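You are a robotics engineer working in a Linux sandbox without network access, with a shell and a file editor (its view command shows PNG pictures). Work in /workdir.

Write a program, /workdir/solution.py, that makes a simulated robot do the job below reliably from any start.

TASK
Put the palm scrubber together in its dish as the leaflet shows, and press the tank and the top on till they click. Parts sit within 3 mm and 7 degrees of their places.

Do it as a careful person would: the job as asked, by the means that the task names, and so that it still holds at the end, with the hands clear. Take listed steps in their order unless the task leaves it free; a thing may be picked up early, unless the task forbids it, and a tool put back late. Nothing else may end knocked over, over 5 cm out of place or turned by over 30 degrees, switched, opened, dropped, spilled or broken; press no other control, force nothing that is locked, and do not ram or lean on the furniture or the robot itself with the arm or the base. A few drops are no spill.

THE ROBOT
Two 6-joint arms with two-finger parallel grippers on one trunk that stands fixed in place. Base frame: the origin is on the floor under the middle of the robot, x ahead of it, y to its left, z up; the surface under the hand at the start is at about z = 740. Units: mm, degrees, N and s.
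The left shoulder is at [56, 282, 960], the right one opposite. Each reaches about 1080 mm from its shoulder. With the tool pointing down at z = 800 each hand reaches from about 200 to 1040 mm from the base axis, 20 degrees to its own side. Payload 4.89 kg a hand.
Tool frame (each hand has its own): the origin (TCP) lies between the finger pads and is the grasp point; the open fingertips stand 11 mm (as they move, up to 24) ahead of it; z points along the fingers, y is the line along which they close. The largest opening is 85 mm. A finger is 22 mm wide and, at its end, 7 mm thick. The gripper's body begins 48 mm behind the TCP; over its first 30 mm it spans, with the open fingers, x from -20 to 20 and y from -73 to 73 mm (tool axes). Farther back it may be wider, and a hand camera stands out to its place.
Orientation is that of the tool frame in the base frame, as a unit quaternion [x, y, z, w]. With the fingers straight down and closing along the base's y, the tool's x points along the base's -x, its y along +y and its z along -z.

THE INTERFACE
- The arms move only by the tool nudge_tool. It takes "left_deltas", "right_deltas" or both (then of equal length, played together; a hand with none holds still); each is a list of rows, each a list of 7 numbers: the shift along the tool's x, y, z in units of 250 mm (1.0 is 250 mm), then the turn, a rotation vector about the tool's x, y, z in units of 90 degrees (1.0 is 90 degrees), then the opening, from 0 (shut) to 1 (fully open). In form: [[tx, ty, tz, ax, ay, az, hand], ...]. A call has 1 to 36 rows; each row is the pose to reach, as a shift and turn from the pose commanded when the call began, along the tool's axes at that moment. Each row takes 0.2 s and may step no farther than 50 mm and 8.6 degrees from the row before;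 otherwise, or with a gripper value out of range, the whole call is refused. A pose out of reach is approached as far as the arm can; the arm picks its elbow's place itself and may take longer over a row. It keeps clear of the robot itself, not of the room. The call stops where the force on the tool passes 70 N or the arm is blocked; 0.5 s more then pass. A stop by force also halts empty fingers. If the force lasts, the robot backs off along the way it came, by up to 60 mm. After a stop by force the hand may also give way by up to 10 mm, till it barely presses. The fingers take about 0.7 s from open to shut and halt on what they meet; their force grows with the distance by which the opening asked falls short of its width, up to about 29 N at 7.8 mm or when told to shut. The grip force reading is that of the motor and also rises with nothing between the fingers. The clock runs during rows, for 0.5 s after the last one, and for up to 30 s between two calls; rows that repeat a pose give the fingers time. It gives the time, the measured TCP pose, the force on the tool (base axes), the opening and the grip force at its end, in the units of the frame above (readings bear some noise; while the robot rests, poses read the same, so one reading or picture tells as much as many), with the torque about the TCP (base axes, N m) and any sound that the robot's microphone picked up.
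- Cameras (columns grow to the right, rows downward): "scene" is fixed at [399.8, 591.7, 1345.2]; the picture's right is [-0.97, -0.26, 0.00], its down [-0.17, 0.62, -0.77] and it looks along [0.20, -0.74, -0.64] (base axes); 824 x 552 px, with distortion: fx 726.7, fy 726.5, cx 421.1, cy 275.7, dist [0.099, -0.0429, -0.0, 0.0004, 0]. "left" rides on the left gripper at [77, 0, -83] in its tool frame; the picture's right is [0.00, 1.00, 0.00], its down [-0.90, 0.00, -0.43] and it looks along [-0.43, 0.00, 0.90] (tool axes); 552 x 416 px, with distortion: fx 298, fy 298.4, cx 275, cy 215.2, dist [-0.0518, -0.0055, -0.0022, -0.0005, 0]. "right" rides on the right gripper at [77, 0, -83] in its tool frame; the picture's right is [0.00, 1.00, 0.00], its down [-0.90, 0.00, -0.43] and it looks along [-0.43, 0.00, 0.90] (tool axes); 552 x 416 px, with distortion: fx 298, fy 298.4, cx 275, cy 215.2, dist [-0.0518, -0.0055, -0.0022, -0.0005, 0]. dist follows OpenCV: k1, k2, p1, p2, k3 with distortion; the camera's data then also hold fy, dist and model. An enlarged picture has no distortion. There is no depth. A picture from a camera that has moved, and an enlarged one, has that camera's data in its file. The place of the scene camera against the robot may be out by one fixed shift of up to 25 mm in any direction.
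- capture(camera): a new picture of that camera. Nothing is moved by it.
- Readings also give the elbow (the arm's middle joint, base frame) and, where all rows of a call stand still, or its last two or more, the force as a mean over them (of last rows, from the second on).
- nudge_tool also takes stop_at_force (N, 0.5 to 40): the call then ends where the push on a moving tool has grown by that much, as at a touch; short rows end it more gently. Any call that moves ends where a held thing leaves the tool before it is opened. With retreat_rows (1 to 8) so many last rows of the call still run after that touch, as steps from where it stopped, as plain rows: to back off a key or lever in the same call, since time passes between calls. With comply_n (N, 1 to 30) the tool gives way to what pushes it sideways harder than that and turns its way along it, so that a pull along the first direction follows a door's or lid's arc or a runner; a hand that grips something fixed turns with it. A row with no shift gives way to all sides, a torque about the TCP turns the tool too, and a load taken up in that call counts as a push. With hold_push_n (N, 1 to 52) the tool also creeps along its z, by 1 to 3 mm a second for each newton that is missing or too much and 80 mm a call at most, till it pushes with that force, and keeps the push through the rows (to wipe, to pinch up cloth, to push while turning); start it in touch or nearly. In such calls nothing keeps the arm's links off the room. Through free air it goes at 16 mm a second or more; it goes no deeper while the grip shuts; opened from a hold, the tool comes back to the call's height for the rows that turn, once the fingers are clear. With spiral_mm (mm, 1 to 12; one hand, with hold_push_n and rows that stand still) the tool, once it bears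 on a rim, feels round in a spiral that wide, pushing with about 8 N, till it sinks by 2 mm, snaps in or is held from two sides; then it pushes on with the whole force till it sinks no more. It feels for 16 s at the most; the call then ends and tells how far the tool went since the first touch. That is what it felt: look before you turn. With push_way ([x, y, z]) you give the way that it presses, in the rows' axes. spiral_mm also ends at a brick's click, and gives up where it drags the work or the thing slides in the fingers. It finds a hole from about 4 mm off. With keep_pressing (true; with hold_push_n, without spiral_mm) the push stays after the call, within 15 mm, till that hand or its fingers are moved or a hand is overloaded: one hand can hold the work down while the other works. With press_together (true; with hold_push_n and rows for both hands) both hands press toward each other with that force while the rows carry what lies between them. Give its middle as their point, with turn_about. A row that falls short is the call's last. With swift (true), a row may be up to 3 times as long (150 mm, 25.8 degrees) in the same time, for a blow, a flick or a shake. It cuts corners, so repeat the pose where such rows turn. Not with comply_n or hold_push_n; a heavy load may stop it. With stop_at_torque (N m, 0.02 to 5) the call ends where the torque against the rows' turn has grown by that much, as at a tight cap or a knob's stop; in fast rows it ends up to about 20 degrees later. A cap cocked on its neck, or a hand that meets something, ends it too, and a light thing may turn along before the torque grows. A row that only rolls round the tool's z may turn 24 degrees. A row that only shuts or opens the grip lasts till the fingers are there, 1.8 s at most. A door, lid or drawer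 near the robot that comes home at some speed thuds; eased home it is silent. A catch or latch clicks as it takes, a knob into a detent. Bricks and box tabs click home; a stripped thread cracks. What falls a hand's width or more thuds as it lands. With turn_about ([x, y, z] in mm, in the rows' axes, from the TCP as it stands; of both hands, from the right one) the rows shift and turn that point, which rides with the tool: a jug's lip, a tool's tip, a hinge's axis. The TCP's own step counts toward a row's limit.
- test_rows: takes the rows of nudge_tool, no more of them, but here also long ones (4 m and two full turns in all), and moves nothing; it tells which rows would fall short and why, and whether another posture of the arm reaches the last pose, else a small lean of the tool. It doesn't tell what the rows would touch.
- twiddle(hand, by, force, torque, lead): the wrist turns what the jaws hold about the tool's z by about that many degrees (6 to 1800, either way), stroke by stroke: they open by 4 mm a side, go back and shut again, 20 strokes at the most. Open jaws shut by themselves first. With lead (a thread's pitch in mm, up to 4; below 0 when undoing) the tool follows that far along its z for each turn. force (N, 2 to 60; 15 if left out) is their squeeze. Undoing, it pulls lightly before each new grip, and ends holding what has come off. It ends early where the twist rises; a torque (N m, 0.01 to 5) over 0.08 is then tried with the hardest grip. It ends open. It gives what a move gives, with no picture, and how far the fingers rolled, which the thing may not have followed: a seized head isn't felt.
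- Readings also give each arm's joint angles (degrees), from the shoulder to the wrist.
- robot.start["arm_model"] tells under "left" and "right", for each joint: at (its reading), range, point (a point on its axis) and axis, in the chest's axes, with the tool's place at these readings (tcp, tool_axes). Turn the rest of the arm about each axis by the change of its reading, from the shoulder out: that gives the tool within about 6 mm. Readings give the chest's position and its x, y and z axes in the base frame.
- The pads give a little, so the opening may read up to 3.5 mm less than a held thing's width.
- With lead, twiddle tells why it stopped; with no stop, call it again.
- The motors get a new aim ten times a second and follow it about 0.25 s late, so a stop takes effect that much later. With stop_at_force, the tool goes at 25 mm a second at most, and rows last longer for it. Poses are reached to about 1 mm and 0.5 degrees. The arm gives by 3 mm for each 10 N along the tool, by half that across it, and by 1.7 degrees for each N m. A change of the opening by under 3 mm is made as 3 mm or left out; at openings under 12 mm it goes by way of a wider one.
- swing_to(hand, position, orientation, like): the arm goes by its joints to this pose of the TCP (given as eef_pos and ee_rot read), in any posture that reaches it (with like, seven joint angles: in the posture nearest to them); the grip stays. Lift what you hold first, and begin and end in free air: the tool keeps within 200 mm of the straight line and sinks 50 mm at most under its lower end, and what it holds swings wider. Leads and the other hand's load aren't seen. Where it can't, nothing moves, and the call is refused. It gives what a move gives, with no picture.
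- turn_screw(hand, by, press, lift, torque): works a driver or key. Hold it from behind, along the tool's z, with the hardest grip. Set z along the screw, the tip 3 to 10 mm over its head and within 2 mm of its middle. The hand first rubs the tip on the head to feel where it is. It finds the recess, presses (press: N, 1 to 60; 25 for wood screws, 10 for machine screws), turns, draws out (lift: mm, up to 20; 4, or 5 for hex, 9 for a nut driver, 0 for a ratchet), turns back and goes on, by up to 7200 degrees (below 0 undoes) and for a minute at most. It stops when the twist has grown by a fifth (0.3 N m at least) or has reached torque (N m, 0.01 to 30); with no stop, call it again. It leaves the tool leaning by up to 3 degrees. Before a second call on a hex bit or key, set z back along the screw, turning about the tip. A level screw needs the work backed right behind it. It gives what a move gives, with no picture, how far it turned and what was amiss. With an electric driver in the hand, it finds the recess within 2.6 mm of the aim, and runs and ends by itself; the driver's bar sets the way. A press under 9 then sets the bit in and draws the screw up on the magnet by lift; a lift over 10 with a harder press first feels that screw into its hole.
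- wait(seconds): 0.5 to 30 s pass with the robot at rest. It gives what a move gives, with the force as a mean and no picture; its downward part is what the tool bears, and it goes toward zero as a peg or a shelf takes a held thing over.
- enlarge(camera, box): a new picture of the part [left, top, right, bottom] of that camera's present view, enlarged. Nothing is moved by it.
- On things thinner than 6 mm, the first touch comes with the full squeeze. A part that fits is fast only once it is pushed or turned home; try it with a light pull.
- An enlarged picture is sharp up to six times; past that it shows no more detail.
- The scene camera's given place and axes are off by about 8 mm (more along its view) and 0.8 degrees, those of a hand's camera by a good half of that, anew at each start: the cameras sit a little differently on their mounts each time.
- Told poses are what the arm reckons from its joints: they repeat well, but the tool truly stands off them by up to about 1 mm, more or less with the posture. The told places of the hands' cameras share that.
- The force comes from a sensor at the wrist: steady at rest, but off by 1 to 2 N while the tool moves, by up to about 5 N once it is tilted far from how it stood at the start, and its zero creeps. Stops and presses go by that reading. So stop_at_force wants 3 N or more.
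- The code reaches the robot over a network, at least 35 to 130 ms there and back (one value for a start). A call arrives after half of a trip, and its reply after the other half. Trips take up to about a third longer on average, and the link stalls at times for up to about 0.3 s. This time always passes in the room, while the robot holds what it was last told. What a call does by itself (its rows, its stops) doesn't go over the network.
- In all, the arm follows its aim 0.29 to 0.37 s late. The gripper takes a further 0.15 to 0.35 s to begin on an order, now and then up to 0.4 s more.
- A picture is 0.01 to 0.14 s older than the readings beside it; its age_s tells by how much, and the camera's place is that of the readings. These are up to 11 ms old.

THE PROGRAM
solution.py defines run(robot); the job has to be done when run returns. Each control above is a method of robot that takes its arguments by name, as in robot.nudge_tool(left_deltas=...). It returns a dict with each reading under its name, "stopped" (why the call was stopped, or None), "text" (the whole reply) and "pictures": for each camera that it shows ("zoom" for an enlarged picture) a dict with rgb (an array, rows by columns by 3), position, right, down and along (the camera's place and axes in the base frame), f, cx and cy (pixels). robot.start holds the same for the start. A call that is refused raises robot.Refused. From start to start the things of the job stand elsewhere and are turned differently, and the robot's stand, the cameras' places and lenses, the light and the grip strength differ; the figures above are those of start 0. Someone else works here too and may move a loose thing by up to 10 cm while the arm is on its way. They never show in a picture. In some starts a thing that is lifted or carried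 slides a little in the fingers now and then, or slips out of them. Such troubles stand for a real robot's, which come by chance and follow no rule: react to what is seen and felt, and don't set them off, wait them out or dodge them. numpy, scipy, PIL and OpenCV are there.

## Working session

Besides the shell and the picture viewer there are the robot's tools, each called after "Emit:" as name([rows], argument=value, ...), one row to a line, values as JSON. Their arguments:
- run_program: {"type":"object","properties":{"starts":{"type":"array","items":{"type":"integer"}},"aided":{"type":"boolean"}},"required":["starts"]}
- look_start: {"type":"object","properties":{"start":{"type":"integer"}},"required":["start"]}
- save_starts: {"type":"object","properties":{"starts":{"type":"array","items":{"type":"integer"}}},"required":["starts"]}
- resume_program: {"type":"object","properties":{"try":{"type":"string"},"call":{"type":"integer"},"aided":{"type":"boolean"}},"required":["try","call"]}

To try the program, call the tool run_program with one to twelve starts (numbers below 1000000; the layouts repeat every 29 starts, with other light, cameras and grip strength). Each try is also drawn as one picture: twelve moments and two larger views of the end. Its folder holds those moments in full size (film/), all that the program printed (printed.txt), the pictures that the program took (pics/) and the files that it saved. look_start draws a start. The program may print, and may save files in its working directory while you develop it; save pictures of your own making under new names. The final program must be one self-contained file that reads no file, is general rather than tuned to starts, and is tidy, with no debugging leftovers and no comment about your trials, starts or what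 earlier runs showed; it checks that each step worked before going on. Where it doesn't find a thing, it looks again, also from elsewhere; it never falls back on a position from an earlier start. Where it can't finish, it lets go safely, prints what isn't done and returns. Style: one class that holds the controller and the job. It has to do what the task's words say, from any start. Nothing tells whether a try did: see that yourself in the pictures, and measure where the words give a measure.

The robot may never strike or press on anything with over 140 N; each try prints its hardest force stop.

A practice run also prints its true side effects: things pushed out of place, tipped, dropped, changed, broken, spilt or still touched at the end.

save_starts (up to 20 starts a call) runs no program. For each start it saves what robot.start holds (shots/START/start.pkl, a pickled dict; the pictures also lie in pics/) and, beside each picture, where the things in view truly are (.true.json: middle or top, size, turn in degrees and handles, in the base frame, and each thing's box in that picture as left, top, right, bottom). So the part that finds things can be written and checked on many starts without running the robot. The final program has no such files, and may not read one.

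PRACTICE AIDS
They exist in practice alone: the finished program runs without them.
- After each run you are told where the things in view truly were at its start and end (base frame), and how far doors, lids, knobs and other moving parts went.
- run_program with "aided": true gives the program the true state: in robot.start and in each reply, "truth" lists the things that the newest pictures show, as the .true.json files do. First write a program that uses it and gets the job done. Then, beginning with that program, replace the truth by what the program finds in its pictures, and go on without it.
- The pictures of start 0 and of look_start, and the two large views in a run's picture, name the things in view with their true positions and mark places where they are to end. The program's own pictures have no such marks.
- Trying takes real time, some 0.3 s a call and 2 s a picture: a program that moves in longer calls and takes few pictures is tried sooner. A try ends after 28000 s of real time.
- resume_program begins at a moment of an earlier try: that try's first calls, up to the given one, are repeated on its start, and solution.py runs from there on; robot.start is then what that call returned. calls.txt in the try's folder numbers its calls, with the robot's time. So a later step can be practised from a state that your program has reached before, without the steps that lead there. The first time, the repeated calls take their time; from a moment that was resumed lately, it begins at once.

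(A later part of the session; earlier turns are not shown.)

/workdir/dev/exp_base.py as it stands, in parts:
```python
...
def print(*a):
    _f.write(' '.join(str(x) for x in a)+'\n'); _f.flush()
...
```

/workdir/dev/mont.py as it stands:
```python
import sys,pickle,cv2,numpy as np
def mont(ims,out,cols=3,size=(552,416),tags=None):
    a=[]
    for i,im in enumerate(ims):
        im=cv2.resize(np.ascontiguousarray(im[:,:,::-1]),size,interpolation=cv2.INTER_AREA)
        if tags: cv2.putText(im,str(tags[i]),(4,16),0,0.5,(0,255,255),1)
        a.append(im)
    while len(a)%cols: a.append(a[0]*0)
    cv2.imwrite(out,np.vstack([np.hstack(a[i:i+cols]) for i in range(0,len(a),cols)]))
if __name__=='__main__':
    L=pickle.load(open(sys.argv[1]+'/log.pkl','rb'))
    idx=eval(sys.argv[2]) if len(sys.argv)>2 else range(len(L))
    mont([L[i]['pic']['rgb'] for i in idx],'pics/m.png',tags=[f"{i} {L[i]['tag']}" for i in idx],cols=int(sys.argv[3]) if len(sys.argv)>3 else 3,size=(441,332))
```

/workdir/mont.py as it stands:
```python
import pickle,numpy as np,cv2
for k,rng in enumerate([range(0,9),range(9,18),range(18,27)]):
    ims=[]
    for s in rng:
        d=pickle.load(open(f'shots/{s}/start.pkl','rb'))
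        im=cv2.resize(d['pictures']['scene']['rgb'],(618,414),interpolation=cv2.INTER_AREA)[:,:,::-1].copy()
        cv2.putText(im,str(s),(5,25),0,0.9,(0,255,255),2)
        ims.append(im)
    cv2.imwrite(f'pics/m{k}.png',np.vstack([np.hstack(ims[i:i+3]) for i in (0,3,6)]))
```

```bash
cd /workdir; for d in $(ls -d runs/* | tail -1); do echo $d; cut -c1-200 $d/out.txt | sed 's/\[-*0.0[0-9]*, 1.0[^]]*\] F/F/; s/ to .*->//' | grep -v "TRUE dish"; done
```

```text
runs/012_start2
  fine [[0.2, 0.2, 0.1], [0.0, -0.5, 0.3], [-0.4, -0.3, -0.5], [0.4, 0.3, 0.5], [0.4, 0.2, -0.7]]
[0, 4, 4] {} [ -0.3   0.3 -15.5]
[0, 4, 4] {'stop_at_force': 4} [  0.5  -0.4 -14.1]
  fine [[-0.1, -0.4, -0.1], [0.2, 0.2, -0.2], [-0.1, 0.1, -0.2], [-0.3, -0.3, -0.1], [-0.1, 0.5, 0.9]]
[0, 10, 10] {} [  0.2   0.  -15.2]
[0, 10, 10] {'stop_at_force': 4} [  0.2  -0.2 -15.6]
  fine [[0.4, -0.1, 0.3], [0.0, 0.4, 0.0], [-0.6, -0.4, -0.6], [0.4, -0.1, 0.6], [0.1, 0.0, -0.5]]
[0, 0, 5] {} [  0.1   0.  -15.1]
[0, 0, 5] {'stop_at_force': 4} [ -0.2   0.3 -15.2]
  fine [[-0.1, -0.7, -0.3], [0.4, 0.7, -0.3], [-0.1, 0.1, -0.2], [0.0, 0.0, 0.8], [-0.1, 0.0, -0.6]]
[0, 2, 2] {} [ -0.2   0.2 -15.2]
[0, 2, 2] {'stop_at_force': 4} [  0.7  -0.3 -14.6]
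  fine [[-0.4, 0.2, -0.4], [0.1, 0.1, 0.4]]
t 75.4 [653.5, 172.6, 795.0] F [-0.5, 0.3, 0.7] w 53.5 39.8 []
   TRUE head [654.0, 172.0, 774.0] [54.0, 54.0, 40.0] 0 [753.0, 794.0]
  fine [[1.0, 0.0, 0.2], [-1.0, 0.2, -0.1], [0.9, 0.1, -0.1], [-0.5, -0.1, 0.1], [-0.4, -0.1, 0.0], [0.8, 0.1, -0.3]]
   TRUE head [640.0, 74.0, 799.0] [54.0, 54.0, 40.0] 0 [778.0, 819.0]
t 91.6 [639.6, 73.8, 812.6] F [-1.3, 0.6, 0.6] w 53.5 39.6 ['stopped in row 5 (left hand): the force on the tool change
   TRUE head [640.0, 74.0, 791.0] [54.0, 54.0, 40.0] 0 [771.0, 812.0]
t 93.0 [639.6, 73.8, 812.6] F [-0.5, 0.3, 0.2] w 64.0 0.1 []
   TRUE head [637.0, 74.0, 785.0] [54.0, 54.0, 40.0] 15 [757.0, 812.0]
   TRUE valve [653.0, 244.0, 764.0] [12.0, 12.0, 21.0] 0 [753.0, 774.0]
  fine [[0.6, 0.6, -0.1], [-0.1, -0.2, 0.3]]
t 105.8 [653.1, 243.6, 791.7] F [0.1, 0.2, 0.2] w 0.0 30.7 []
   TRUE valve [650.0, 174.0, 764.0] [12.0, 12.0, 21.0] 0 [753.0, 774.0]
  fine [[0.9, -0.4, 0.0], [-0.6, -0.4, -0.5], [-0.3, 0.7, 0.5], [0.0, -0.5, -0.2], [0.6, 0.4, 0.3], [-0.1, -0.4, -0.2]]
   TRUE valve [650.0, 174.0, 764.0] [12.0, 12.0, 21.0] 0 [753.0, 774.0]
t 123.3 [637.0, 74.0, 823.2] F [-1.1, 0.6, 1.2] w 0.0 30.9 ['stopped in row 8 (left hand): the force on the tool chan
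   TRUE valve [650.0, 174.0, 764.0] [12.0, 12.0, 21.0] 0 [753.0, 774.0]
t 124.8 [636.9, 74.0, 823.4] F [-0.8, 0.7, 1.3] w 22.1 0.1 []
   TRUE valve [650.0, 174.0, 764.0] [12.0, 12.0, 21.0] 0 [753.0, 774.0]
   TRUE valve [650.0, 174.0, 764.0] [12.0, 12.0, 21.0] 0 [753.0, 774.0]
  fine [[-0.1, -0.4, -0.3], [0.1, 0.5, 0.6], [-0.5, -0.2, -0.5], [0.6, 0.3, 0.4], [0.3, -0.4, -0.5], [-0.1, -0.5, 0.4]]
t 144.6 [600.4, 288.4, 779.0] F [-0.4, 0.4, 0.9] w 10.0 40.0 []
   TRUE seal [600.0, 269.0, 757.0] [49.0, 49.0, 6.0] 1 [753.0, 760.0]
  fine [[0.8, -0.2, 0.3], [-0.2, 0.3, 0.2], [-0.6, -0.2, -0.8], [0.0, 0.5, 0.7], [0.9, -0.2, -0.1], [-0.7, -0.4, 0.3]]
   TRUE seal [639.0, 73.0, 814.0] [49.0, 49.0, 6.0] 1 [810.0, 818.0]
t 162.0 [639.1, 93.3, 823.9] F [-0.5, 0.1, 0.5] w 10.0 39.4 ['stopped in row 7 (left hand): the force on the tool ch
   TRUE seal [639.0, 74.0, 802.0] [49.0, 49.0, 6.0] 1 [798.0, 805.0]
t 163.6 [639.0, 93.3, 823.9] F [-0.6, 0.1, -0.1] w 13.9 0.1 []
   TRUE seal [639.0, 74.0, 796.0] [49.0, 49.0, 6.0] 13 [786.0, 806.0]
   TRUE valve [650.0, 174.0, 764.0] [12.0, 12.0, 21.0] 0 [753.0, 774.0]
   TRUE head [639.0, 74.0, 779.0] [54.0, 54.0, 40.0] 0 [759.0, 799.0]
t 164.6 [638.7, 95.0, 824.9] F [-0.6, 0.5, 0.1] w 13.9 0.1 []
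   TRUE seal [639.0, 74.0, 796.0] [49.0, 49.0, 6.0] 13 [786.0, 806.0]
   TRUE valve [650.0, 174.0, 764.0] [12.0, 12.0, 21.0] 0 [753.0, 774.0]
```

```bash
cd /workdir; (cat dev/exp_base.py dev/exp_collect.py; echo SEAL=0) > solution.py
```

```text
(no output)
```

Emit:
run_program(starts=[6,15,23,20,12], aided=true)

```text
start 6: the program ran to its end; ended at 42 s after 50 calls; force stops 0; side effects: none; picture: runs/013_start6/film.png
truly, at the start (base frame, mm): scrubber dish middle [493.0, 18.0, 763.0], turned 68.0 degrees; bristle head middle [643.0, 173.0, 773.0], turned -16.0 degrees; soap valve middle [472.0, -160.0, 747.0], turned 98.0 degrees; tank seal middle [560.0, 180.0, 756.0], turned -90.0 degrees; pump spring middle [689.0, -38.0, 763.0], turned -19.0 degrees; soap tank middle [673.0, -136.0, 779.0], turned 159.0 degrees; pump top middle [600.0, 7.0, 768.0], turned 60.0 degrees; tray divider middle [575.0, -217.0, 766.0], turned 0.0 degrees; cloth tray middle [605.0, -380.0, 760.0], turned -90.0 degrees; checked tea towel middle [707.0, 351.0, 754.0], its own corners [[754.0, 387.0, 748.0], [651.0, 464.0, 726.0], [605.0, 235.0, 748.0], [817.0, 257.0, 741.0]], 37% lying open; striped glass cloth middle [498.0, 355.0, 750.0], its own corners [[601.0, 456.0, 745.0], [440.0, 482.0, 741.0], [404.0, 241.0, 741.0], [592.0, 241.0, 743.0]], 55% lying open; small grey board middle [595.0, 20.0, 747.0], turned -90.0 degrees; scrubber leaflet middle [829.0, 2.0, 874.0], turned -89.0 degrees; shortbread box middle [605.0, -610.0, 756.0], turned 3.0 degrees; lemon curd jar middle [485.0, -610.0, 766.0], turned -90.0 degrees
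truly, at the end (base frame, mm): scrubber dish middle [493.0, 18.0, 763.0], turned 68.0 degrees; bristle head middle [643.0, 173.0, 773.0], turned -16.0 degrees; soap valve middle [472.0, -160.0, 747.0], turned 98.0 degrees; tank seal middle [560.0, 180.0, 756.0], turned -90.0 degrees; pump spring middle [689.0, -38.0, 763.0], turned -19.0 degrees; soap tank middle [673.0, -136.0, 779.0], turned 159.0 degrees; pump top middle [600.0, 7.0, 768.0], turned 60.0 degrees; tray divider middle [575.0, -217.0, 766.0], turned 0.0 degrees; cloth tray middle [605.0, -380.0, 760.0], turned -90.0 degrees; small grey board middle [595.0, 20.0, 747.0], turned -90.0 degrees; lemon curd jar middle [485.0, -610.0, 766.0], turned -90.0 degrees; shortbread box middle [605.0, -610.0, 756.0], turned 3.0 degrees; plum jam jar middle [475.0, -705.0, 766.0], turned -90.0 degrees; scrubber leaflet middle [829.0, 2.0, 874.0], turned -89.0 degrees; fudge box middle [590.0, -700.0, 755.0], turned -4.0 degrees

start 15: the program ran to its end; ended at 46 s after 50 calls; force stops 0; side effects: none; picture: runs/013_start15/film.png
truly, at the start (base frame, mm): scrubber dish middle [642.0, 25.0, 764.0], turned -170.0 degrees; bristle head middle [763.0, 223.0, 768.0], turned 43.0 degrees; soap valve middle [556.0, -121.0, 764.0], turned -115.0 degrees; tank seal middle [549.0, 216.0, 756.0], turned -1.0 degrees; pump spring middle [521.0, 84.0, 751.0], turned -89.0 degrees; soap tank middle [758.0, 64.0, 774.0], turned 31.0 degrees; pump top middle [535.0, 26.0, 764.0], turned -165.0 degrees; checked tea towel middle [757.0, 401.0, 754.0], its own corners [[804.0, 437.0, 748.0], [701.0, 514.0, 726.0], [655.0, 285.0, 748.0], [867.0, 307.0, 741.0]], 37% lying open; striped glass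 cloth middle [548.0, 405.0, 750.0], its own corners [[651.0, 506.0, 745.0], [490.0, 532.0, 741.0], [454.0, 291.0, 741.0], [642.0, 291.0, 743.0]], 55% lying open; tray divider middle [625.0, -167.0, 766.0], turned 0.0 degrees; cloth tray middle [655.0, -330.0, 760.0], turned -90.0 degrees; small grey board middle [645.0, 70.0, 747.0], turned -90.0 degrees
truly, at the end (base frame, mm): scrubber dish middle [642.0, 25.0, 764.0], turned -170.0 degrees; bristle head middle [763.0, 223.0, 768.0], turned 43.0 degrees; soap valve middle [556.0, -121.0, 764.0], turned -115.0 degrees; tank seal middle [549.0, 216.0, 756.0], turned -1.0 degrees; pump spring middle [521.0, 84.0, 751.0], turned -89.0 degrees; soap tank middle [758.0, 64.0, 774.0], turned 31.0 degrees; pump top middle [535.0, 26.0, 764.0], turned -165.0 degrees; tray divider middle [625.0, -167.0, 766.0], turned 0.0 degrees; cloth tray middle [655.0, -330.0, 760.0], turned -90.0 degrees; small grey board middle [645.0, 70.0, 747.0], turned -90.0 degrees; lemon curd jar middle [535.0, -560.0, 766.0], turned -90.0 degrees; plum jam jar middle [525.0, -655.0, 766.0], turned -90.0 degrees; shortbread box middle [655.0, -560.0, 756.0], turned 3.0 degrees; fudge box middle [640.0, -650.0, 755.0], turned -4.0 degrees; scrubber leaflet middle [919.0, 43.0, 874.0], turned -88.0 degrees

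start 23: the program ran to its end; ended at 48 s after 51 calls; force stops 0; side effects: none; picture: runs/013_start23/film.png
truly, at the start (base frame, mm): scrubber dish middle [648.0, 106.0, 764.0], turned -155.0 degrees; bristle head middle [768.0, 138.0, 773.0], turned 160.0 degrees; soap valve middle [658.0, -165.0, 764.0], turned 176.0 degrees; tank seal middle [596.0, -1.0, 754.0], turned -59.0 degrees; pump spring middle [714.0, -123.0, 763.0], turned 13.0 degrees; soap tank middle [835.0, -119.0, 766.0], turned -88.0 degrees; pump top middle [720.0, -202.0, 768.0], turned -113.0 degrees; striped glass cloth middle [598.0, 305.0, 750.0], its own corners [[701.0, 406.0, 745.0], [540.0, 432.0, 741.0], [504.0, 191.0, 741.0], [692.0, 191.0, 743.0]], 55% lying open; checked tea towel middle [807.0, 301.0, 754.0], its own corners [[854.0, 337.0, 748.0], [751.0, 414.0, 726.0], [705.0, 185.0, 748.0], [917.0, 207.0, 741.0]], 37% lying open; tray divider middle [675.0, -267.0, 766.0], turned 0.0 degrees; small grey board middle [696.0, -27.0, 747.0], turned -89.0 degrees; cloth tray middle [705.0, -430.0, 760.0], turned -90.0 degrees; scrubber leaflet middle [960.0, -26.0, 874.0], turned -92.0 degrees
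truly, at the end (base frame, mm): scrubber dish middle [648.0, 106.0, 764.0], turned -155.0 degrees; bristle head middle [768.0, 138.0, 773.0], turned 160.0 degrees; soap valve middle [658.0, -165.0, 764.0], turned 176.0 degrees; tank seal middle [596.0, -1.0, 754.0], turned -59.0 degrees; pump spring middle [714.0, -123.0, 763.0], turned 13.0 degrees; soap tank middle [835.0, -119.0, 766.0], turned -88.0 degrees; pump top middle [720.0, -202.0, 768.0], turned -113.0 degrees; tray divider middle [675.0, -267.0, 766.0], turned 0.0 degrees; cloth tray middle [705.0, -430.0, 760.0], turned -90.0 degrees; small grey board middle [696.0, -27.0, 747.0], turned -89.0 degrees; scrubber leaflet middle [960.0, -26.0, 874.0], turned -92.0 degrees; striped glass cloth middle [598.0, 305.0, 750.0], its own corners [[701.0, 406.0, 745.0], [540.0, 432.0, 741.0], [504.0, 191.0, 741.0], [692.0, 191.0, 743.0]], 55% lying open

start 20: the program ran to its end; ended at 47 s after 50 calls; force stops 0; side effects: none; picture: runs/013_start20/film.png
truly, at the start (base frame, mm): scrubber dish middle [595.0, -80.0, 764.0], turned -90.0 degrees; bristle head middle [670.0, 57.0, 773.0], turned 90.0 degrees; soap valve middle [482.0, 0.0, 747.0], turned -90.0 degrees; tank seal middle [560.0, 80.0, 756.0], turned -90.0 degrees; pump spring middle [490.0, 103.0, 751.0], turned -76.0 degrees; soap tank middle [667.0, -256.0, 779.0], turned 179.0 degrees; pump top middle [535.0, -256.0, 768.0], turned 163.0 degrees; checked tea towel middle [707.0, 252.0, 754.0], its own corners [[754.0, 288.0, 748.0], [651.0, 364.0, 726.0], [604.0, 135.0, 748.0], [817.0, 158.0, 741.0]], 37% lying open; striped glass cloth middle [497.0, 255.0, 750.0], its own corners [[601.0, 356.0, 745.0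], [440.0, 382.0, 741.0], [404.0, 141.0, 741.0], [592.0, 142.0, 743.0]], 55% lying open; tray divider middle [575.0, -317.0, 766.0], turned 0.0 degrees; cloth tray middle [605.0, -480.0, 760.0], turned -90.0 degrees; small grey board middle [595.0, -80.0, 747.0], turned -90.0 degrees
truly, at the end (base frame, mm): scrubber dish middle [595.0, -80.0, 764.0], turned -90.0 degrees; bristle head middle [670.0, 57.0, 773.0], turned 90.0 degrees; soap valve middle [482.0, 0.0, 747.0], turned -90.0 degrees; tank seal middle [560.0, 80.0, 756.0], turned -90.0 degrees; pump spring middle [490.0, 103.0, 751.0], turned -76.0 degrees; soap tank middle [667.0, -256.0, 779.0], turned 179.0 degrees; pump top middle [535.0, -256.0, 768.0], turned 163.0 degrees; small grey board middle [595.0, -80.0, 747.0], turned -90.0 degrees; striped glass cloth middle [497.0, 255.0, 750.0], its own corners [[601.0, 356.0, 745.0], [440.0, 382.0, 741.0], [404.0, 141.0, 741.0], [592.0, 142.0, 743.0]], 55% lying open; checked tea towel middle [707.0, 252.0, 754.0], its own corners [[754.0, 288.0, 748.0], [651.0, 364.0, 726.0], [604.0, 135.0, 748.0], [817.0, 158.0, 741.0]], 37% lying open; scrubber leaflet middle [829.0, -94.0, 874.0], turned -88.0 degrees; tray divider middle [575.0, -317.0, 766.0], turned 0.0 degrees

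start 12: the program ran to its end; ended at 44 s after 50 calls; force stops 0; side effects: none; picture: runs/013_start12/film.png
truly, at the start (base frame, mm): scrubber dish middle [595.0, 69.0, 764.0], turned -127.0 degrees; bristle head middle [803.0, 221.0, 767.0], turned 18.0 degrees; soap valve middle [743.0, 29.0, 764.0], turned -168.0 degrees; tank seal middle [792.0, 16.0, 754.0], turned -179.0 degrees; pump spring middle [712.0, 173.0, 763.0], turned -72.0 degrees; soap tank middle [635.0, -100.0, 779.0], turned 29.0 degrees; pump top middle [728.0, -97.0, 768.0], turned 79.0 degrees; striped glass cloth middle [598.0, 405.0, 750.0], its own corners [[701.0, 506.0, 745.0], [540.0, 532.0, 741.0], [504.0, 291.0, 741.0], [692.0, 291.0, 743.0]], 55% lying open; small grey board middle [689.0, 73.0, 747.0], turned -88.0 degrees; checked tea towel middle [807.0, 401.0, 754.0], its own corners [[854.0, 437.0, 748.0], [751.0, 514.0, 726.0], [705.0, 285.0, 748.0], [917.0, 307.0, 741.0]], 37% lying open; tray divider middle [675.0, -167.0, 766.0], turned 0.0 degrees; scrubber leaflet middle [955.0, 36.0, 874.0], turned -89.0 degrees; cloth tray middle [705.0, -330.0, 760.0], turned -90.0 degrees
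truly, at the end (base frame, mm): scrubber dish middle [595.0, 69.0, 764.0], turned -127.0 degrees; bristle head middle [803.0, 221.0, 767.0], turned 18.0 degrees; soap valve middle [743.0, 29.0, 764.0], turned -168.0 degrees; tank seal middle [792.0, 16.0, 754.0], turned -179.0 degrees; pump spring middle [712.0, 173.0, 763.0], turned -72.0 degrees; soap tank middle [635.0, -100.0, 779.0], turned 29.0 degrees; pump top middle [728.0, -97.0, 768.0], turned 79.0 degrees; tray divider middle [675.0, -167.0, 766.0], turned 0.0 degrees; cloth tray middle [705.0, -330.0, 760.0], turned -90.0 degrees; small grey board middle [689.0, 73.0, 747.0], turned -88.0 degrees; lemon curd jar middle [585.0, -560.0, 766.0], turned -90.0 degrees; scrubber leaflet middle [955.0, 36.0, 874.0], turned -89.0 degrees; plum jam jar middle [575.0, -655.0, 766.0], turned -90.0 degrees; shortbread box middle [705.0, -560.0, 756.0], turned 3.0 degrees; fudge box middle [690.0, -650.0, 755.0], turned -4.0 degrees
```

```bash
cd /workdir; python3 - <<'E'
import sys,pickle,glob
sys.path.insert(0,'dev')
from mont import mont
want={'013_start6':['dish','valve'],'013_start15':['head','seal','spring','tank','top'],'013_start23':['tank','spring'],'013_start20':['spring','valve'],'013_start12':['seal']}
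ims=[];tags=[]
for d,ns in want.items():
    L=pickle.load(open('runs/'+d+'/log.pkl','rb'))
    for n in ns:
        l=[l for l in L if l['tag'].endswith(n)][0]
        ims.append(l['pic']['rgb']); tags.append(d[9:]+' '+n)
mont(ims,'pics/m.png',4,(480,362),tags)
E
```

```text
(no output)
```

View /workdir/pics/m.png

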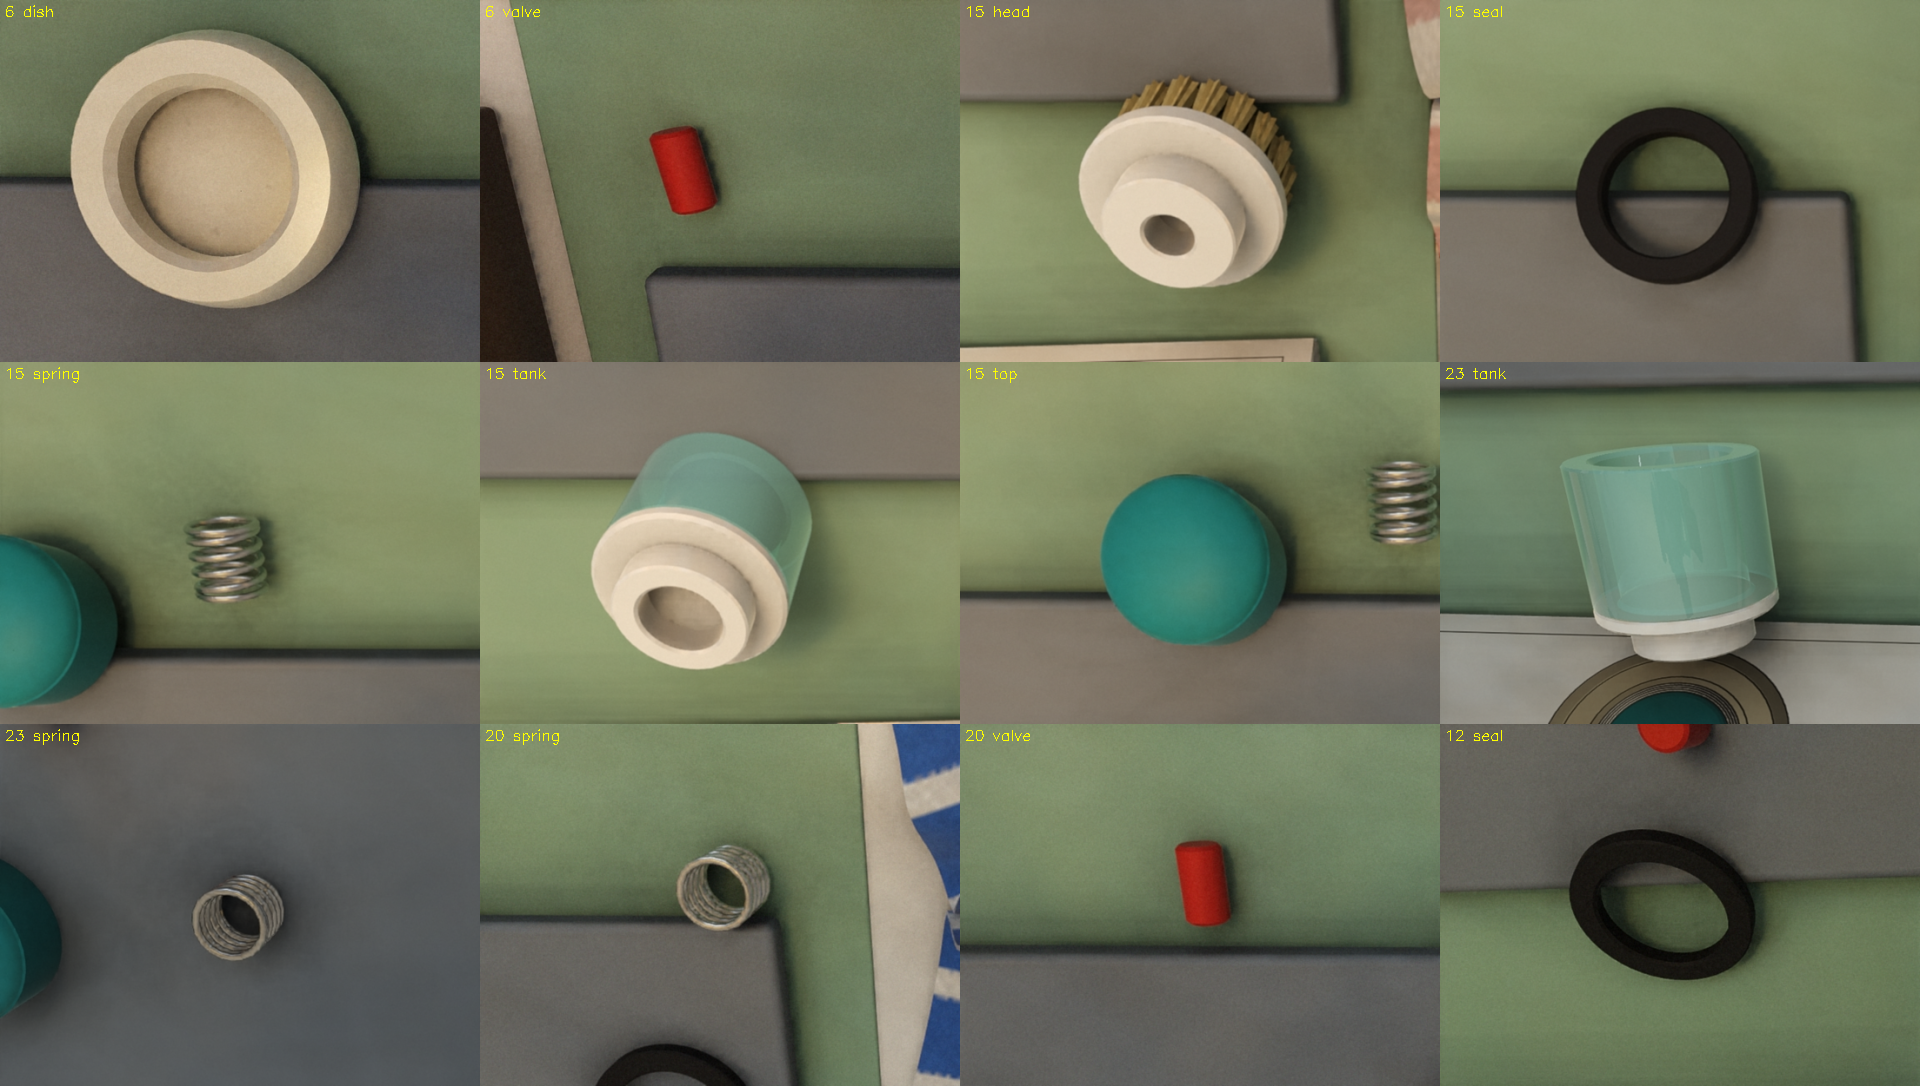

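```bash
mkdir -p /workdir/src; cd /workdir; cat > src/a_head.py <<'E'
"""Assembles the palm scrubber in its dish: head, valve, seal, tank, spring, top.

Every part is a body of revolution, so its pose is the middle of its foot and its axis.
Poses come from fitting a part's outline to the edges in the hand cameras' pictures.
Units: mm, degrees and N; the base frame, unless a name says otherwise.
"""
from collections import namedtuple
from functools import lru_cache
from itertools import product
from types import SimpleNamespace

import cv2
import numpy as np
from scipy.spatial.transform import Rotation

Pose = namedtuple("Pose", "foot axis")
UP = np.array([0.0, 0.0, 1.0])
MAT_Z = 741.0
BOARD_Z = 753.0
BOARD_HALF = np.array([95.0, 195.0])

# Sections as (radius, height), anticlockwise.
SECTION = {
    "dish": [(0, 0), (44.5, 0), (45, 3.5), (39.4, 22), (30, 22), (26.8, 19), (26.8, 6), (0, 6)],
    "head": [(0, 0), (25.5, 0), (24, 21), (27, 21), (27, 27.3), (26.3, 28), (17, 28), (17, 39.2),
             (16.2, 40), (7.5, 40), (6.8, 39.3), (6.8, 27), (0, 27)],
    "valve": [(0, 0), (5.2, 0), (6, 0.8), (6, 20), (5, 21), (0, 21)],
    "seal": [(18.5, 0), (23.7, 0), (24.5, 0.8), (24.5, 5.2), (23.7, 6), (18.5, 6), (17.7, 5.2), (17.7, 0.8)],
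    "tank": [(0, 38), (17.7, 38), (17.7, 0), (25, 0), (25, 38), (25, 41.2), (24.2, 42), (17, 42), (17, 51.2),
             (16.2, 52), (11.6, 52), (10.8, 51.2), (10.8, 42), (0, 42)],
    "spring": [(8.7, 0), (9.5, 0), (10, 0.5), (10, 19.5), (9.5, 20), (8.7, 20), (8.2, 19.5), (8.2, 0.5)],
    "top": [(0, 21), (17.7, 21), (17.7, 0), (23, 0), (23, 21), (22, 24), (18, 27), (10, 29.2), (0, 30)],
}
# Corners of the section that show as lines even where they are not on the silhouette.
CREASES = {"dish": (3, 4, 5, 6), "head": (10,), "valve": (), "seal": (), "tank": (4, 11), "spring": (), "top": (4,)}
E
cat > src/b_geom.py <<'E'
RADIUS = {name: max(r for r, _ in section) for name, section in SECTION.items()}
HEIGHT = {name: max(z for _, z in section) for name, section in SECTION.items()}


# ---------------------------------------------------------------- geometry

def unit(v):
    v = np.asarray(v, float)
    return v / np.maximum(np.linalg.norm(v, axis=-1, keepdims=True), 1e-12)


def angle(a, b):
    return float(np.degrees(np.arccos(np.clip(unit(a) @ unit(b), -1, 1))))


def turn(axis, degrees):
    return Rotation.from_rotvec(unit(axis) * np.radians(degrees)).as_matrix()


def swing(a, b):
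    """The least rotation that takes direction a to direction b."""
    axis = np.cross(a, b)
    return turn(axis if np.linalg.norm(axis) > 1e-9 else frame(a)[:, 0], angle(a, b))


def heading(degrees):
    return np.array([np.cos(np.radians(degrees)), np.sin(np.radians(degrees)), 0.0])


def frame(z, toward=(0.8, 0.36, 0.48)):
    """Axes (as columns) with the given z, and x as near to `toward` as can be."""
    y = unit(np.cross(z, toward))
    return np.column_stack([np.cross(y, z), y, z])


def middle(name, pose):
    return pose.foot + pose.axis * HEIGHT[name] / 2


def about_middle(name, centre, axis):
    return Pose(np.asarray(centre, float) - axis * HEIGHT[name] / 2, axis)


def depth_below_middle(name, axis):
    r, z = np.array(SECTION[name]).T
    return float(np.max(r * np.hypot(axis[0], axis[1]) - (z - HEIGHT[name] / 2) * axis[2]))


@lru_cache(None)
def section_distance(name):
    """Signed distance to the section, on a 0.2 mm grid that reaches 20 mm beyond it."""
    solid = np.zeros((int(HEIGHT[name] * 5) + 200, int(RADIUS[name] * 5) + 100), np.uint8)
    cv2.fillPoly(solid, [np.round((np.array(SECTION[name]) + [0, 20]) * 5).astype(np.int32)], 1)
    return (cv2.distanceTransform(1 - solid, cv2.DIST_L2, 5) - cv2.distanceTransform(solid, cv2.DIST_L2, 5) + solid) / 5


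def part_distance(name, pose, points):
    """Signed distance of points to a part; right up to 20 mm, and at least 20 beyond."""
    grid = section_distance(name)
    offset = points - pose.foot
    z = offset @ pose.axis
    r = np.sqrt(np.maximum(np.einsum("...i,...i", offset, offset) - z * z, 0))
    return grid[np.clip(z * 5 + 100.5, 0, grid.shape[0] - 1).astype(int),
                np.minimum(r * 5 + 0.5, grid.shape[1] - 1).astype(int)]


def tip_ahead(opening):
    """How far the fingertips stand ahead of the TCP; they swing on 57 mm links."""
    return 57 * np.sqrt(1 - (opening / 114 - 0.094) ** 2) - 32.3


def outline(name, pose, eye, spacing):
    """Points on the lines that a part shows from `eye`, and the lines' directions there."""
    section = np.array(SECTION[name], float)
    run = np.roll(section, -1, 0) - section
    normal = unit(run[:, ::-1] * [1, -1])
    axes = frame(pose.axis, eye - pose.foot + 1e-6)
    ex, _, ez = (eye - pose.foot) @ axes
    points, tangents = [], []
    for i, (r, z) in enumerate(section):
        before, after = normal[i - 1], normal[i]
        if r > 0:
            a = np.linspace(0, 2 * np.pi, max(12, int(2 * np.pi * r / spacing)), endpoint=False)
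            faces = [n[0] * (ex * np.cos(a) - r) + n[1] * (ez - z) > 0 for n in (before, after)]
            convex = before[0] * after[1] - before[1] * after[0] > 0
            a = a[(faces[0] ^ faces[1]) & convex | faces[0] & faces[1] & (i in CREASES[name])]
            points.append(np.column_stack([r * np.cos(a), r * np.sin(a), np.full(len(a), z)]))
            tangents.append(np.column_stack([-np.sin(a), np.cos(a), 0 * a]))
        count = int(np.linalg.norm(run[i]) / spacing)
        cos = (after[0] * r - after[1] * (ez - z)) / (after[0] * ex) if after[0] > 0.01 else 2
        if count and abs(cos) < 1:
            on = section[i] + run[i] * (np.arange(count)[:, None] + 0.5) / count
            for sin in (np.sqrt(1 - cos * cos), -np.sqrt(1 - cos * cos)):
                points.append(np.column_stack([on[:, 0] * cos, on[:, 0] * sin, on[:, 1]]))
                tangents.append(np.tile(unit([run[i, 0] * cos, run[i, 0] * sin, run[i, 1]]), (count, 1)))
    points, tangents = np.vstack(points) @ axes.T + pose.foot, np.vstack(tangents) @ axes.T
    seen = ~behind_part(name, pose, points, eye)
    return points[seen], tangents[seen]


def behind_part(name, pose, points, eye):
    steps = np.concatenate([[0.6, 1.2], np.arange(2, 12, 1.0), np.arange(12, 100, 2.5)])
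    rays = points[:, None] + unit(eye - points)[:, None] * steps[:, None]
    return part_distance(name, pose, rays).min(1) < -0.15


# ---------------------------------------------------------------- pictures

def project(view, points):
    local = (points - view.eye) @ view.axes.T
    return local[..., :2] / np.maximum(local[..., 2:], 1.0) * view.f + view.centre


def on_level(view, pixels, z):
    """Where the rays through pixels meet the level z."""
    flat = (np.asarray(pixels, float) - view.centre) / view.f
    rays = np.concatenate([flat, np.ones(flat.shape[:-1] + (1,))], -1) @ view.axes
    return view.eye + rays * (z - view.eye[2]) / rays[..., 2:]


def pixels_per_mm(view, point):
    return view.f / ((point - view.eye) @ view.axes[2])


def sample(image, pixels, border=cv2.BORDER_REPLICATE):
    """Values of an image at an array (rows by columns by 2) of pixel places."""
    return cv2.remap(image, pixels.astype(np.float32), None, cv2.INTER_LINEAR, borderMode=border)


def blur(image, sigma):
    return cv2.GaussianBlur(image, (0, 0), sigma)


def disc(radius):
    size = 2 * max(1, int(round(radius))) + 1
    return cv2.getStructuringElement(cv2.MORPH_ELLIPSE, (size, size))


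def ramp(value, low, high):
    return np.clip((value - low) / (high - low), 0, 1)


def in_sight(view, points):
    """Which points lie inside the picture and are not behind the fingers."""
    pixels = project(view, points)
    seen = np.all((pixels > 3) & (pixels < np.array(view.rgb.shape[1::-1]) - 4), -1)
    if view.tool is None:
        return seen
    place, axes = view.tool
    eye = (view.eye - place) @ axes
    rays = (points - view.eye) @ axes + 1e-9
    half, tip = view.opening / 2, tip_ahead(view.opening)
    boxes = [([-12, half - 0.8, tip - 40], [12, half + 9, tip + 1]),
             ([-8, half + 7, tip - 40], [8, half + 15, tip - 2]),
             ([-21, half + 1, -90], [21, half + 60, tip - 36])]
    for (low, high), side in product(boxes, ([1, 1, 1], [1, -1, 1])):
        a, b = (np.multiply(low, side) - eye) / rays, (np.multiply(high, side) - eye) / rays
        enter, leave = np.minimum(a, b).max(-1), np.maximum(a, b).min(-1)
        seen &= ~((enter < leave) & (enter < 1) & (leave > 0))
    return seen


def visible_outline(name, pose, view, spacing, others=()):
    """The outline's points, their pixels, and the normals to the outline in the picture."""
    points, tangents = outline(name, pose, view.eye, spacing)
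    seen = in_sight(view, points)
    for other, other_pose in others:
        seen &= ~behind_part(other, other_pose, points, view.eye)
    if name == "head" and pose.axis @ unit(view.eye - pose.foot) > 0.4:
        seen &= (points - pose.foot) @ pose.axis > BRISTLES - 0.1
    points, tangents = points[seen], tangents[seen]
    pixels = project(view, points)
    along = unit(project(view, points + 0.05 * tangents) - pixels)
    return points, pixels, along[:, ::-1] * [1, -1]


def match_edges(name, pose, view, reach, others=()):
    """Looks across the outline for edges within `reach` mm.

    Gives the outline's points, the directions across it, how far the edge lies that way, and its strength (0 to 1).
    """
    points, pixels, normals = visible_outline(name, pose, view, RADIUS[name] / 22, others)
    if len(points) == 0:
        return points, points, np.zeros(0), np.zeros(0)
    local = (points - view.eye) @ view.axes.T
    across = np.column_stack([normals, -np.sum(normals * local[:, :2], 1) / local[:, 2]]) @ view.axes
    scale = np.linalg.norm(across, axis=1) * view.f / local[:, 2]
    span = int(np.ceil(max(reach * np.median(scale), 2)))
    steps = np.arange(-span - 1, span + 2)
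    places = pixels[:, None] + normals[:, None] * steps[:, None]
    gx, gy = (sample(g, places) for g in view.gradient)
    nx, ny = normals[:, 0, None, None], normals[:, 1, None, None]
    cross, along = np.linalg.norm(gx * nx + gy * ny, axis=2), np.linalg.norm(gy * nx - gx * ny, axis=2)
    low, mid, high = cross[:, :-2], cross[:, 1:-1], cross[:, 2:]
    clear = np.maximum(mid - 1.5 * along[:, 1:-1] - 1.0, 0)
    strength = clear / (clear + 3.0) * ((mid >= low) & (mid > high))
    best = np.argmax(strength * np.exp(-0.7 * (steps[1:-1] / span) ** 2), 1)
    low, mid, high, strength = (v[np.arange(len(best)), best] for v in (low, mid, high, strength))
    offset = steps[1:-1][best] + np.clip(0.5 * (high - low) / np.maximum(2 * mid - low - high, 1e-6), -0.5, 0.5)
    return points, unit(across), offset / scale, strength


def pose_terms(name, pose, points, across):
    """How far points move across the outline for a shift of the part (3) and a tilt about its middle (2)."""
    return np.column_stack([across, np.cross(points - middle(name, pose), across) @ frame(pose.axis)[:, :2]])


def stepped(name, pose, step):
    axis = Rotation.from_rotvec(frame(pose.axis)[:, :2] @ step[3:5]).apply(pose.axis)
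    return about_middle(name, middle(name, pose) + step[:3], axis)


def robust_step(terms, offsets, strength, scale, prior_terms, prior_offsets):
    """Least squares that lets go of edges which disagree by much more than `scale`."""
    step = np.zeros(terms.shape[1])
    for width in scale * np.array([4, 2, 1.5, 1, 1, 1]):
        weight = strength / (1 + ((offsets - terms @ step) / width) ** 2) ** 2 / 0.3 ** 2
        step = np.linalg.solve((terms.T * weight) @ terms + prior_terms.T @ prior_terms,
                               (terms.T * weight) @ offsets + prior_terms.T @ prior_offsets)
    return step


def fit(name, pose, views, reaches=(3, 2, 1.2, 0.7, 0.4), others=(), prior=None):
    """Fits a part's pose to the edges in some views. Gives the pose and each view's share of outline with an edge.

    A prior is (pose, axes, spread of the middle along these axes in mm, spread of the tilt about them in degrees).
    """
    for reach in reaches:
        points, across, offsets, strength = (
            np.concatenate(v) for v in zip(*(match_edges(name, pose, view, reach, others) for view in views)))
        prior_terms, prior_offsets = np.diag([0.3, 0.3, 0.3, 4, 4]), np.zeros(5)
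        if prior:
            wanted, axes, shift, tilt = prior
            spread = np.concatenate([shift, np.radians(tilt)])
            terms = np.block([[axes.T, np.zeros((3, 2))], [np.zeros((3, 3)), axes.T @ frame(pose.axis)[:, :2]]])
            gap = np.concatenate([(middle(name, wanted) - middle(name, pose)) @ axes,
                                  np.cross(pose.axis, wanted.axis) @ axes])
            prior_terms = np.vstack([prior_terms, terms / spread[:, None]])
            prior_offsets = np.concatenate([prior_offsets, gap / spread])
        pose = stepped(name, pose, robust_step(pose_terms(name, pose, points, across), offsets, strength,
                                               0.15 + reach / 5, prior_terms, prior_offsets))
    return pose, [support(name, pose, view, others) for view in views]


def support(name, pose, view, others=()):
    """The share of a part's outline that has an edge on it."""
    _, _, offsets, strength = match_edges(name, pose, view, 0.5, others)
    return float(np.sum(ramp(strength, 0, 0.4) * ramp(np.abs(offsets), 0.6, 0.25)) / max(len(offsets), 50))
E
echo "BRISTLES = 21.0" >> src/a_head.py
cat > dev/load.py <<'E'
import glob,pickle,sys,time
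sys.path.insert(0,'/workdir/dev')
from mont import mont
for _f in sorted(glob.glob('/workdir/src/*.py')): exec(compile(open(_f).read(),_f,'exec'))
np.set_printoptions(precision=2,suppress=True,linewidth=160)
def mkview(l,cal=None):
    p=l['pic']; h=l['cam']; axes=np.array([p['right'],p['down'],p['along']]); axes=Rotation.from_matrix(axes).as_matrix()
    rgb=p['rgb'].astype(np.float32); sm=blur(rgb,1.0)
    v=SimpleNamespace(rgb=rgb,told=(np.array(p['position']),axes),eye=np.array(p['position']),axes=axes,f=p['f'],centre=np.array([p['cx'],p['cy']]),
        gradient=[cv2.Sobel(sm,-1,1,0)/8,cv2.Sobel(sm,-1,0,1)/8],tool=None,hand=h)
    if h!='scene':
        v.tool=(np.array(l['read'][h+'_eef_pos']),Rotation.from_quat(l['read'][h+'_ee_rot']).as_matrix()); v.opening=l['read'][h+'_grip_width']
    if cal is not None: setcal(v,cal)
    return v
def setcal(v,cal):
    v.eye=v.told[0]+cal[:3]@v.told[1]; v.axes=Rotation.from_rotvec(cal[3:]).as_matrix().T@v.told[1]
def truth(l,n): return [t for k,t in l['T'].items() if k.endswith(n)][0]
def draw(v,items,k=1,others=()):
    im=cv2.resize(np.clip(v.rgb,0,255).astype(np.uint8),None,fx=k,fy=k,interpolation=cv2.INTER_CUBIC)
    for n,p in items:
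        for q in visible_outline(n,p,v,RADIUS[n]/14,others)[1]: cv2.circle(im,tuple(np.round(((q+.5)*k-.5)*16).astype(int)),14,(255,0,255),-1,cv2.LINE_AA,4)
    return im
E
cat > dev/t1.py <<'E'
exec(open('dev/load.py').read())
d=pickle.load(open('runs/005_start25/z.pkl','rb')); d2=pickle.load(open('runs/005_start16/z.pkl','rb'))
ims=[]
for n,src,key,uv in [('dish',d,'scrubber dish',(247+172,185+40)),('head',d2,'bristle head',(183+172,145+40)),('valve',d2,'soap valve',(197+172,140+40)),('seal',d2,'tank seal',(179+172,141+40)),('tank',d,'soap tank',(251+172,180+40)),('top',d2,'pump top',(207+172,140+40))]:
    t,p=src[key]; v=mkview(dict(pic=p,cam='scene'))
    pose=about_middle(n,on_level(v,uv,t['centre'][2]),UP)
    for i in range(4): pose,s=fit(n,pose,[v],prior=(Pose(pose.foot,UP),np.eye(3),[50]*3,[.3]*3))
    print(n,middle(n,pose),t['centre'],angle(pose.axis,UP),s)
    c=project(v,middle(n,pose)); k=600/(2.5*max(RADIUS[n],HEIGHT[n]*.55)*pixels_per_mm(v,pose.foot))
    im=draw(v,[(n,pose)],k); ims.append(cv2.getRectSubPix(im,(600,600),tuple(c*k)))
mont(ims,'pics/m.png',3,(600,600))
E
python3 dev/t1.py
```

```text
dish [596.36 -94.3  778.5 ] [595.0, -94.0, 764.0] 0.3982232496849303 [0.909634106812497]
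head [733.7   65.25 797.36] [726.0, 65.0, 773.0] 0.2955996704951083 [0.7144429615619852]
valve [566.66 179.19 786.41] [560.0, 180.0, 764.0] 0.22322821977108467 [0.996865717353346]
seal [662.11 180.21 784.14] [657.0, 177.0, 756.0] 0.22376657030006794 [0.9868999697271933]
tank [ 595.79 -188.51  789.82] [591.0, -191.0, 779.0] 0.3677854217568572 [0.9422926294501183]
top [ 620.42 -165.62  795.02] [613.0, -168.0, 768.0] 0.36370908255658363 [0.9102405736164705]
```

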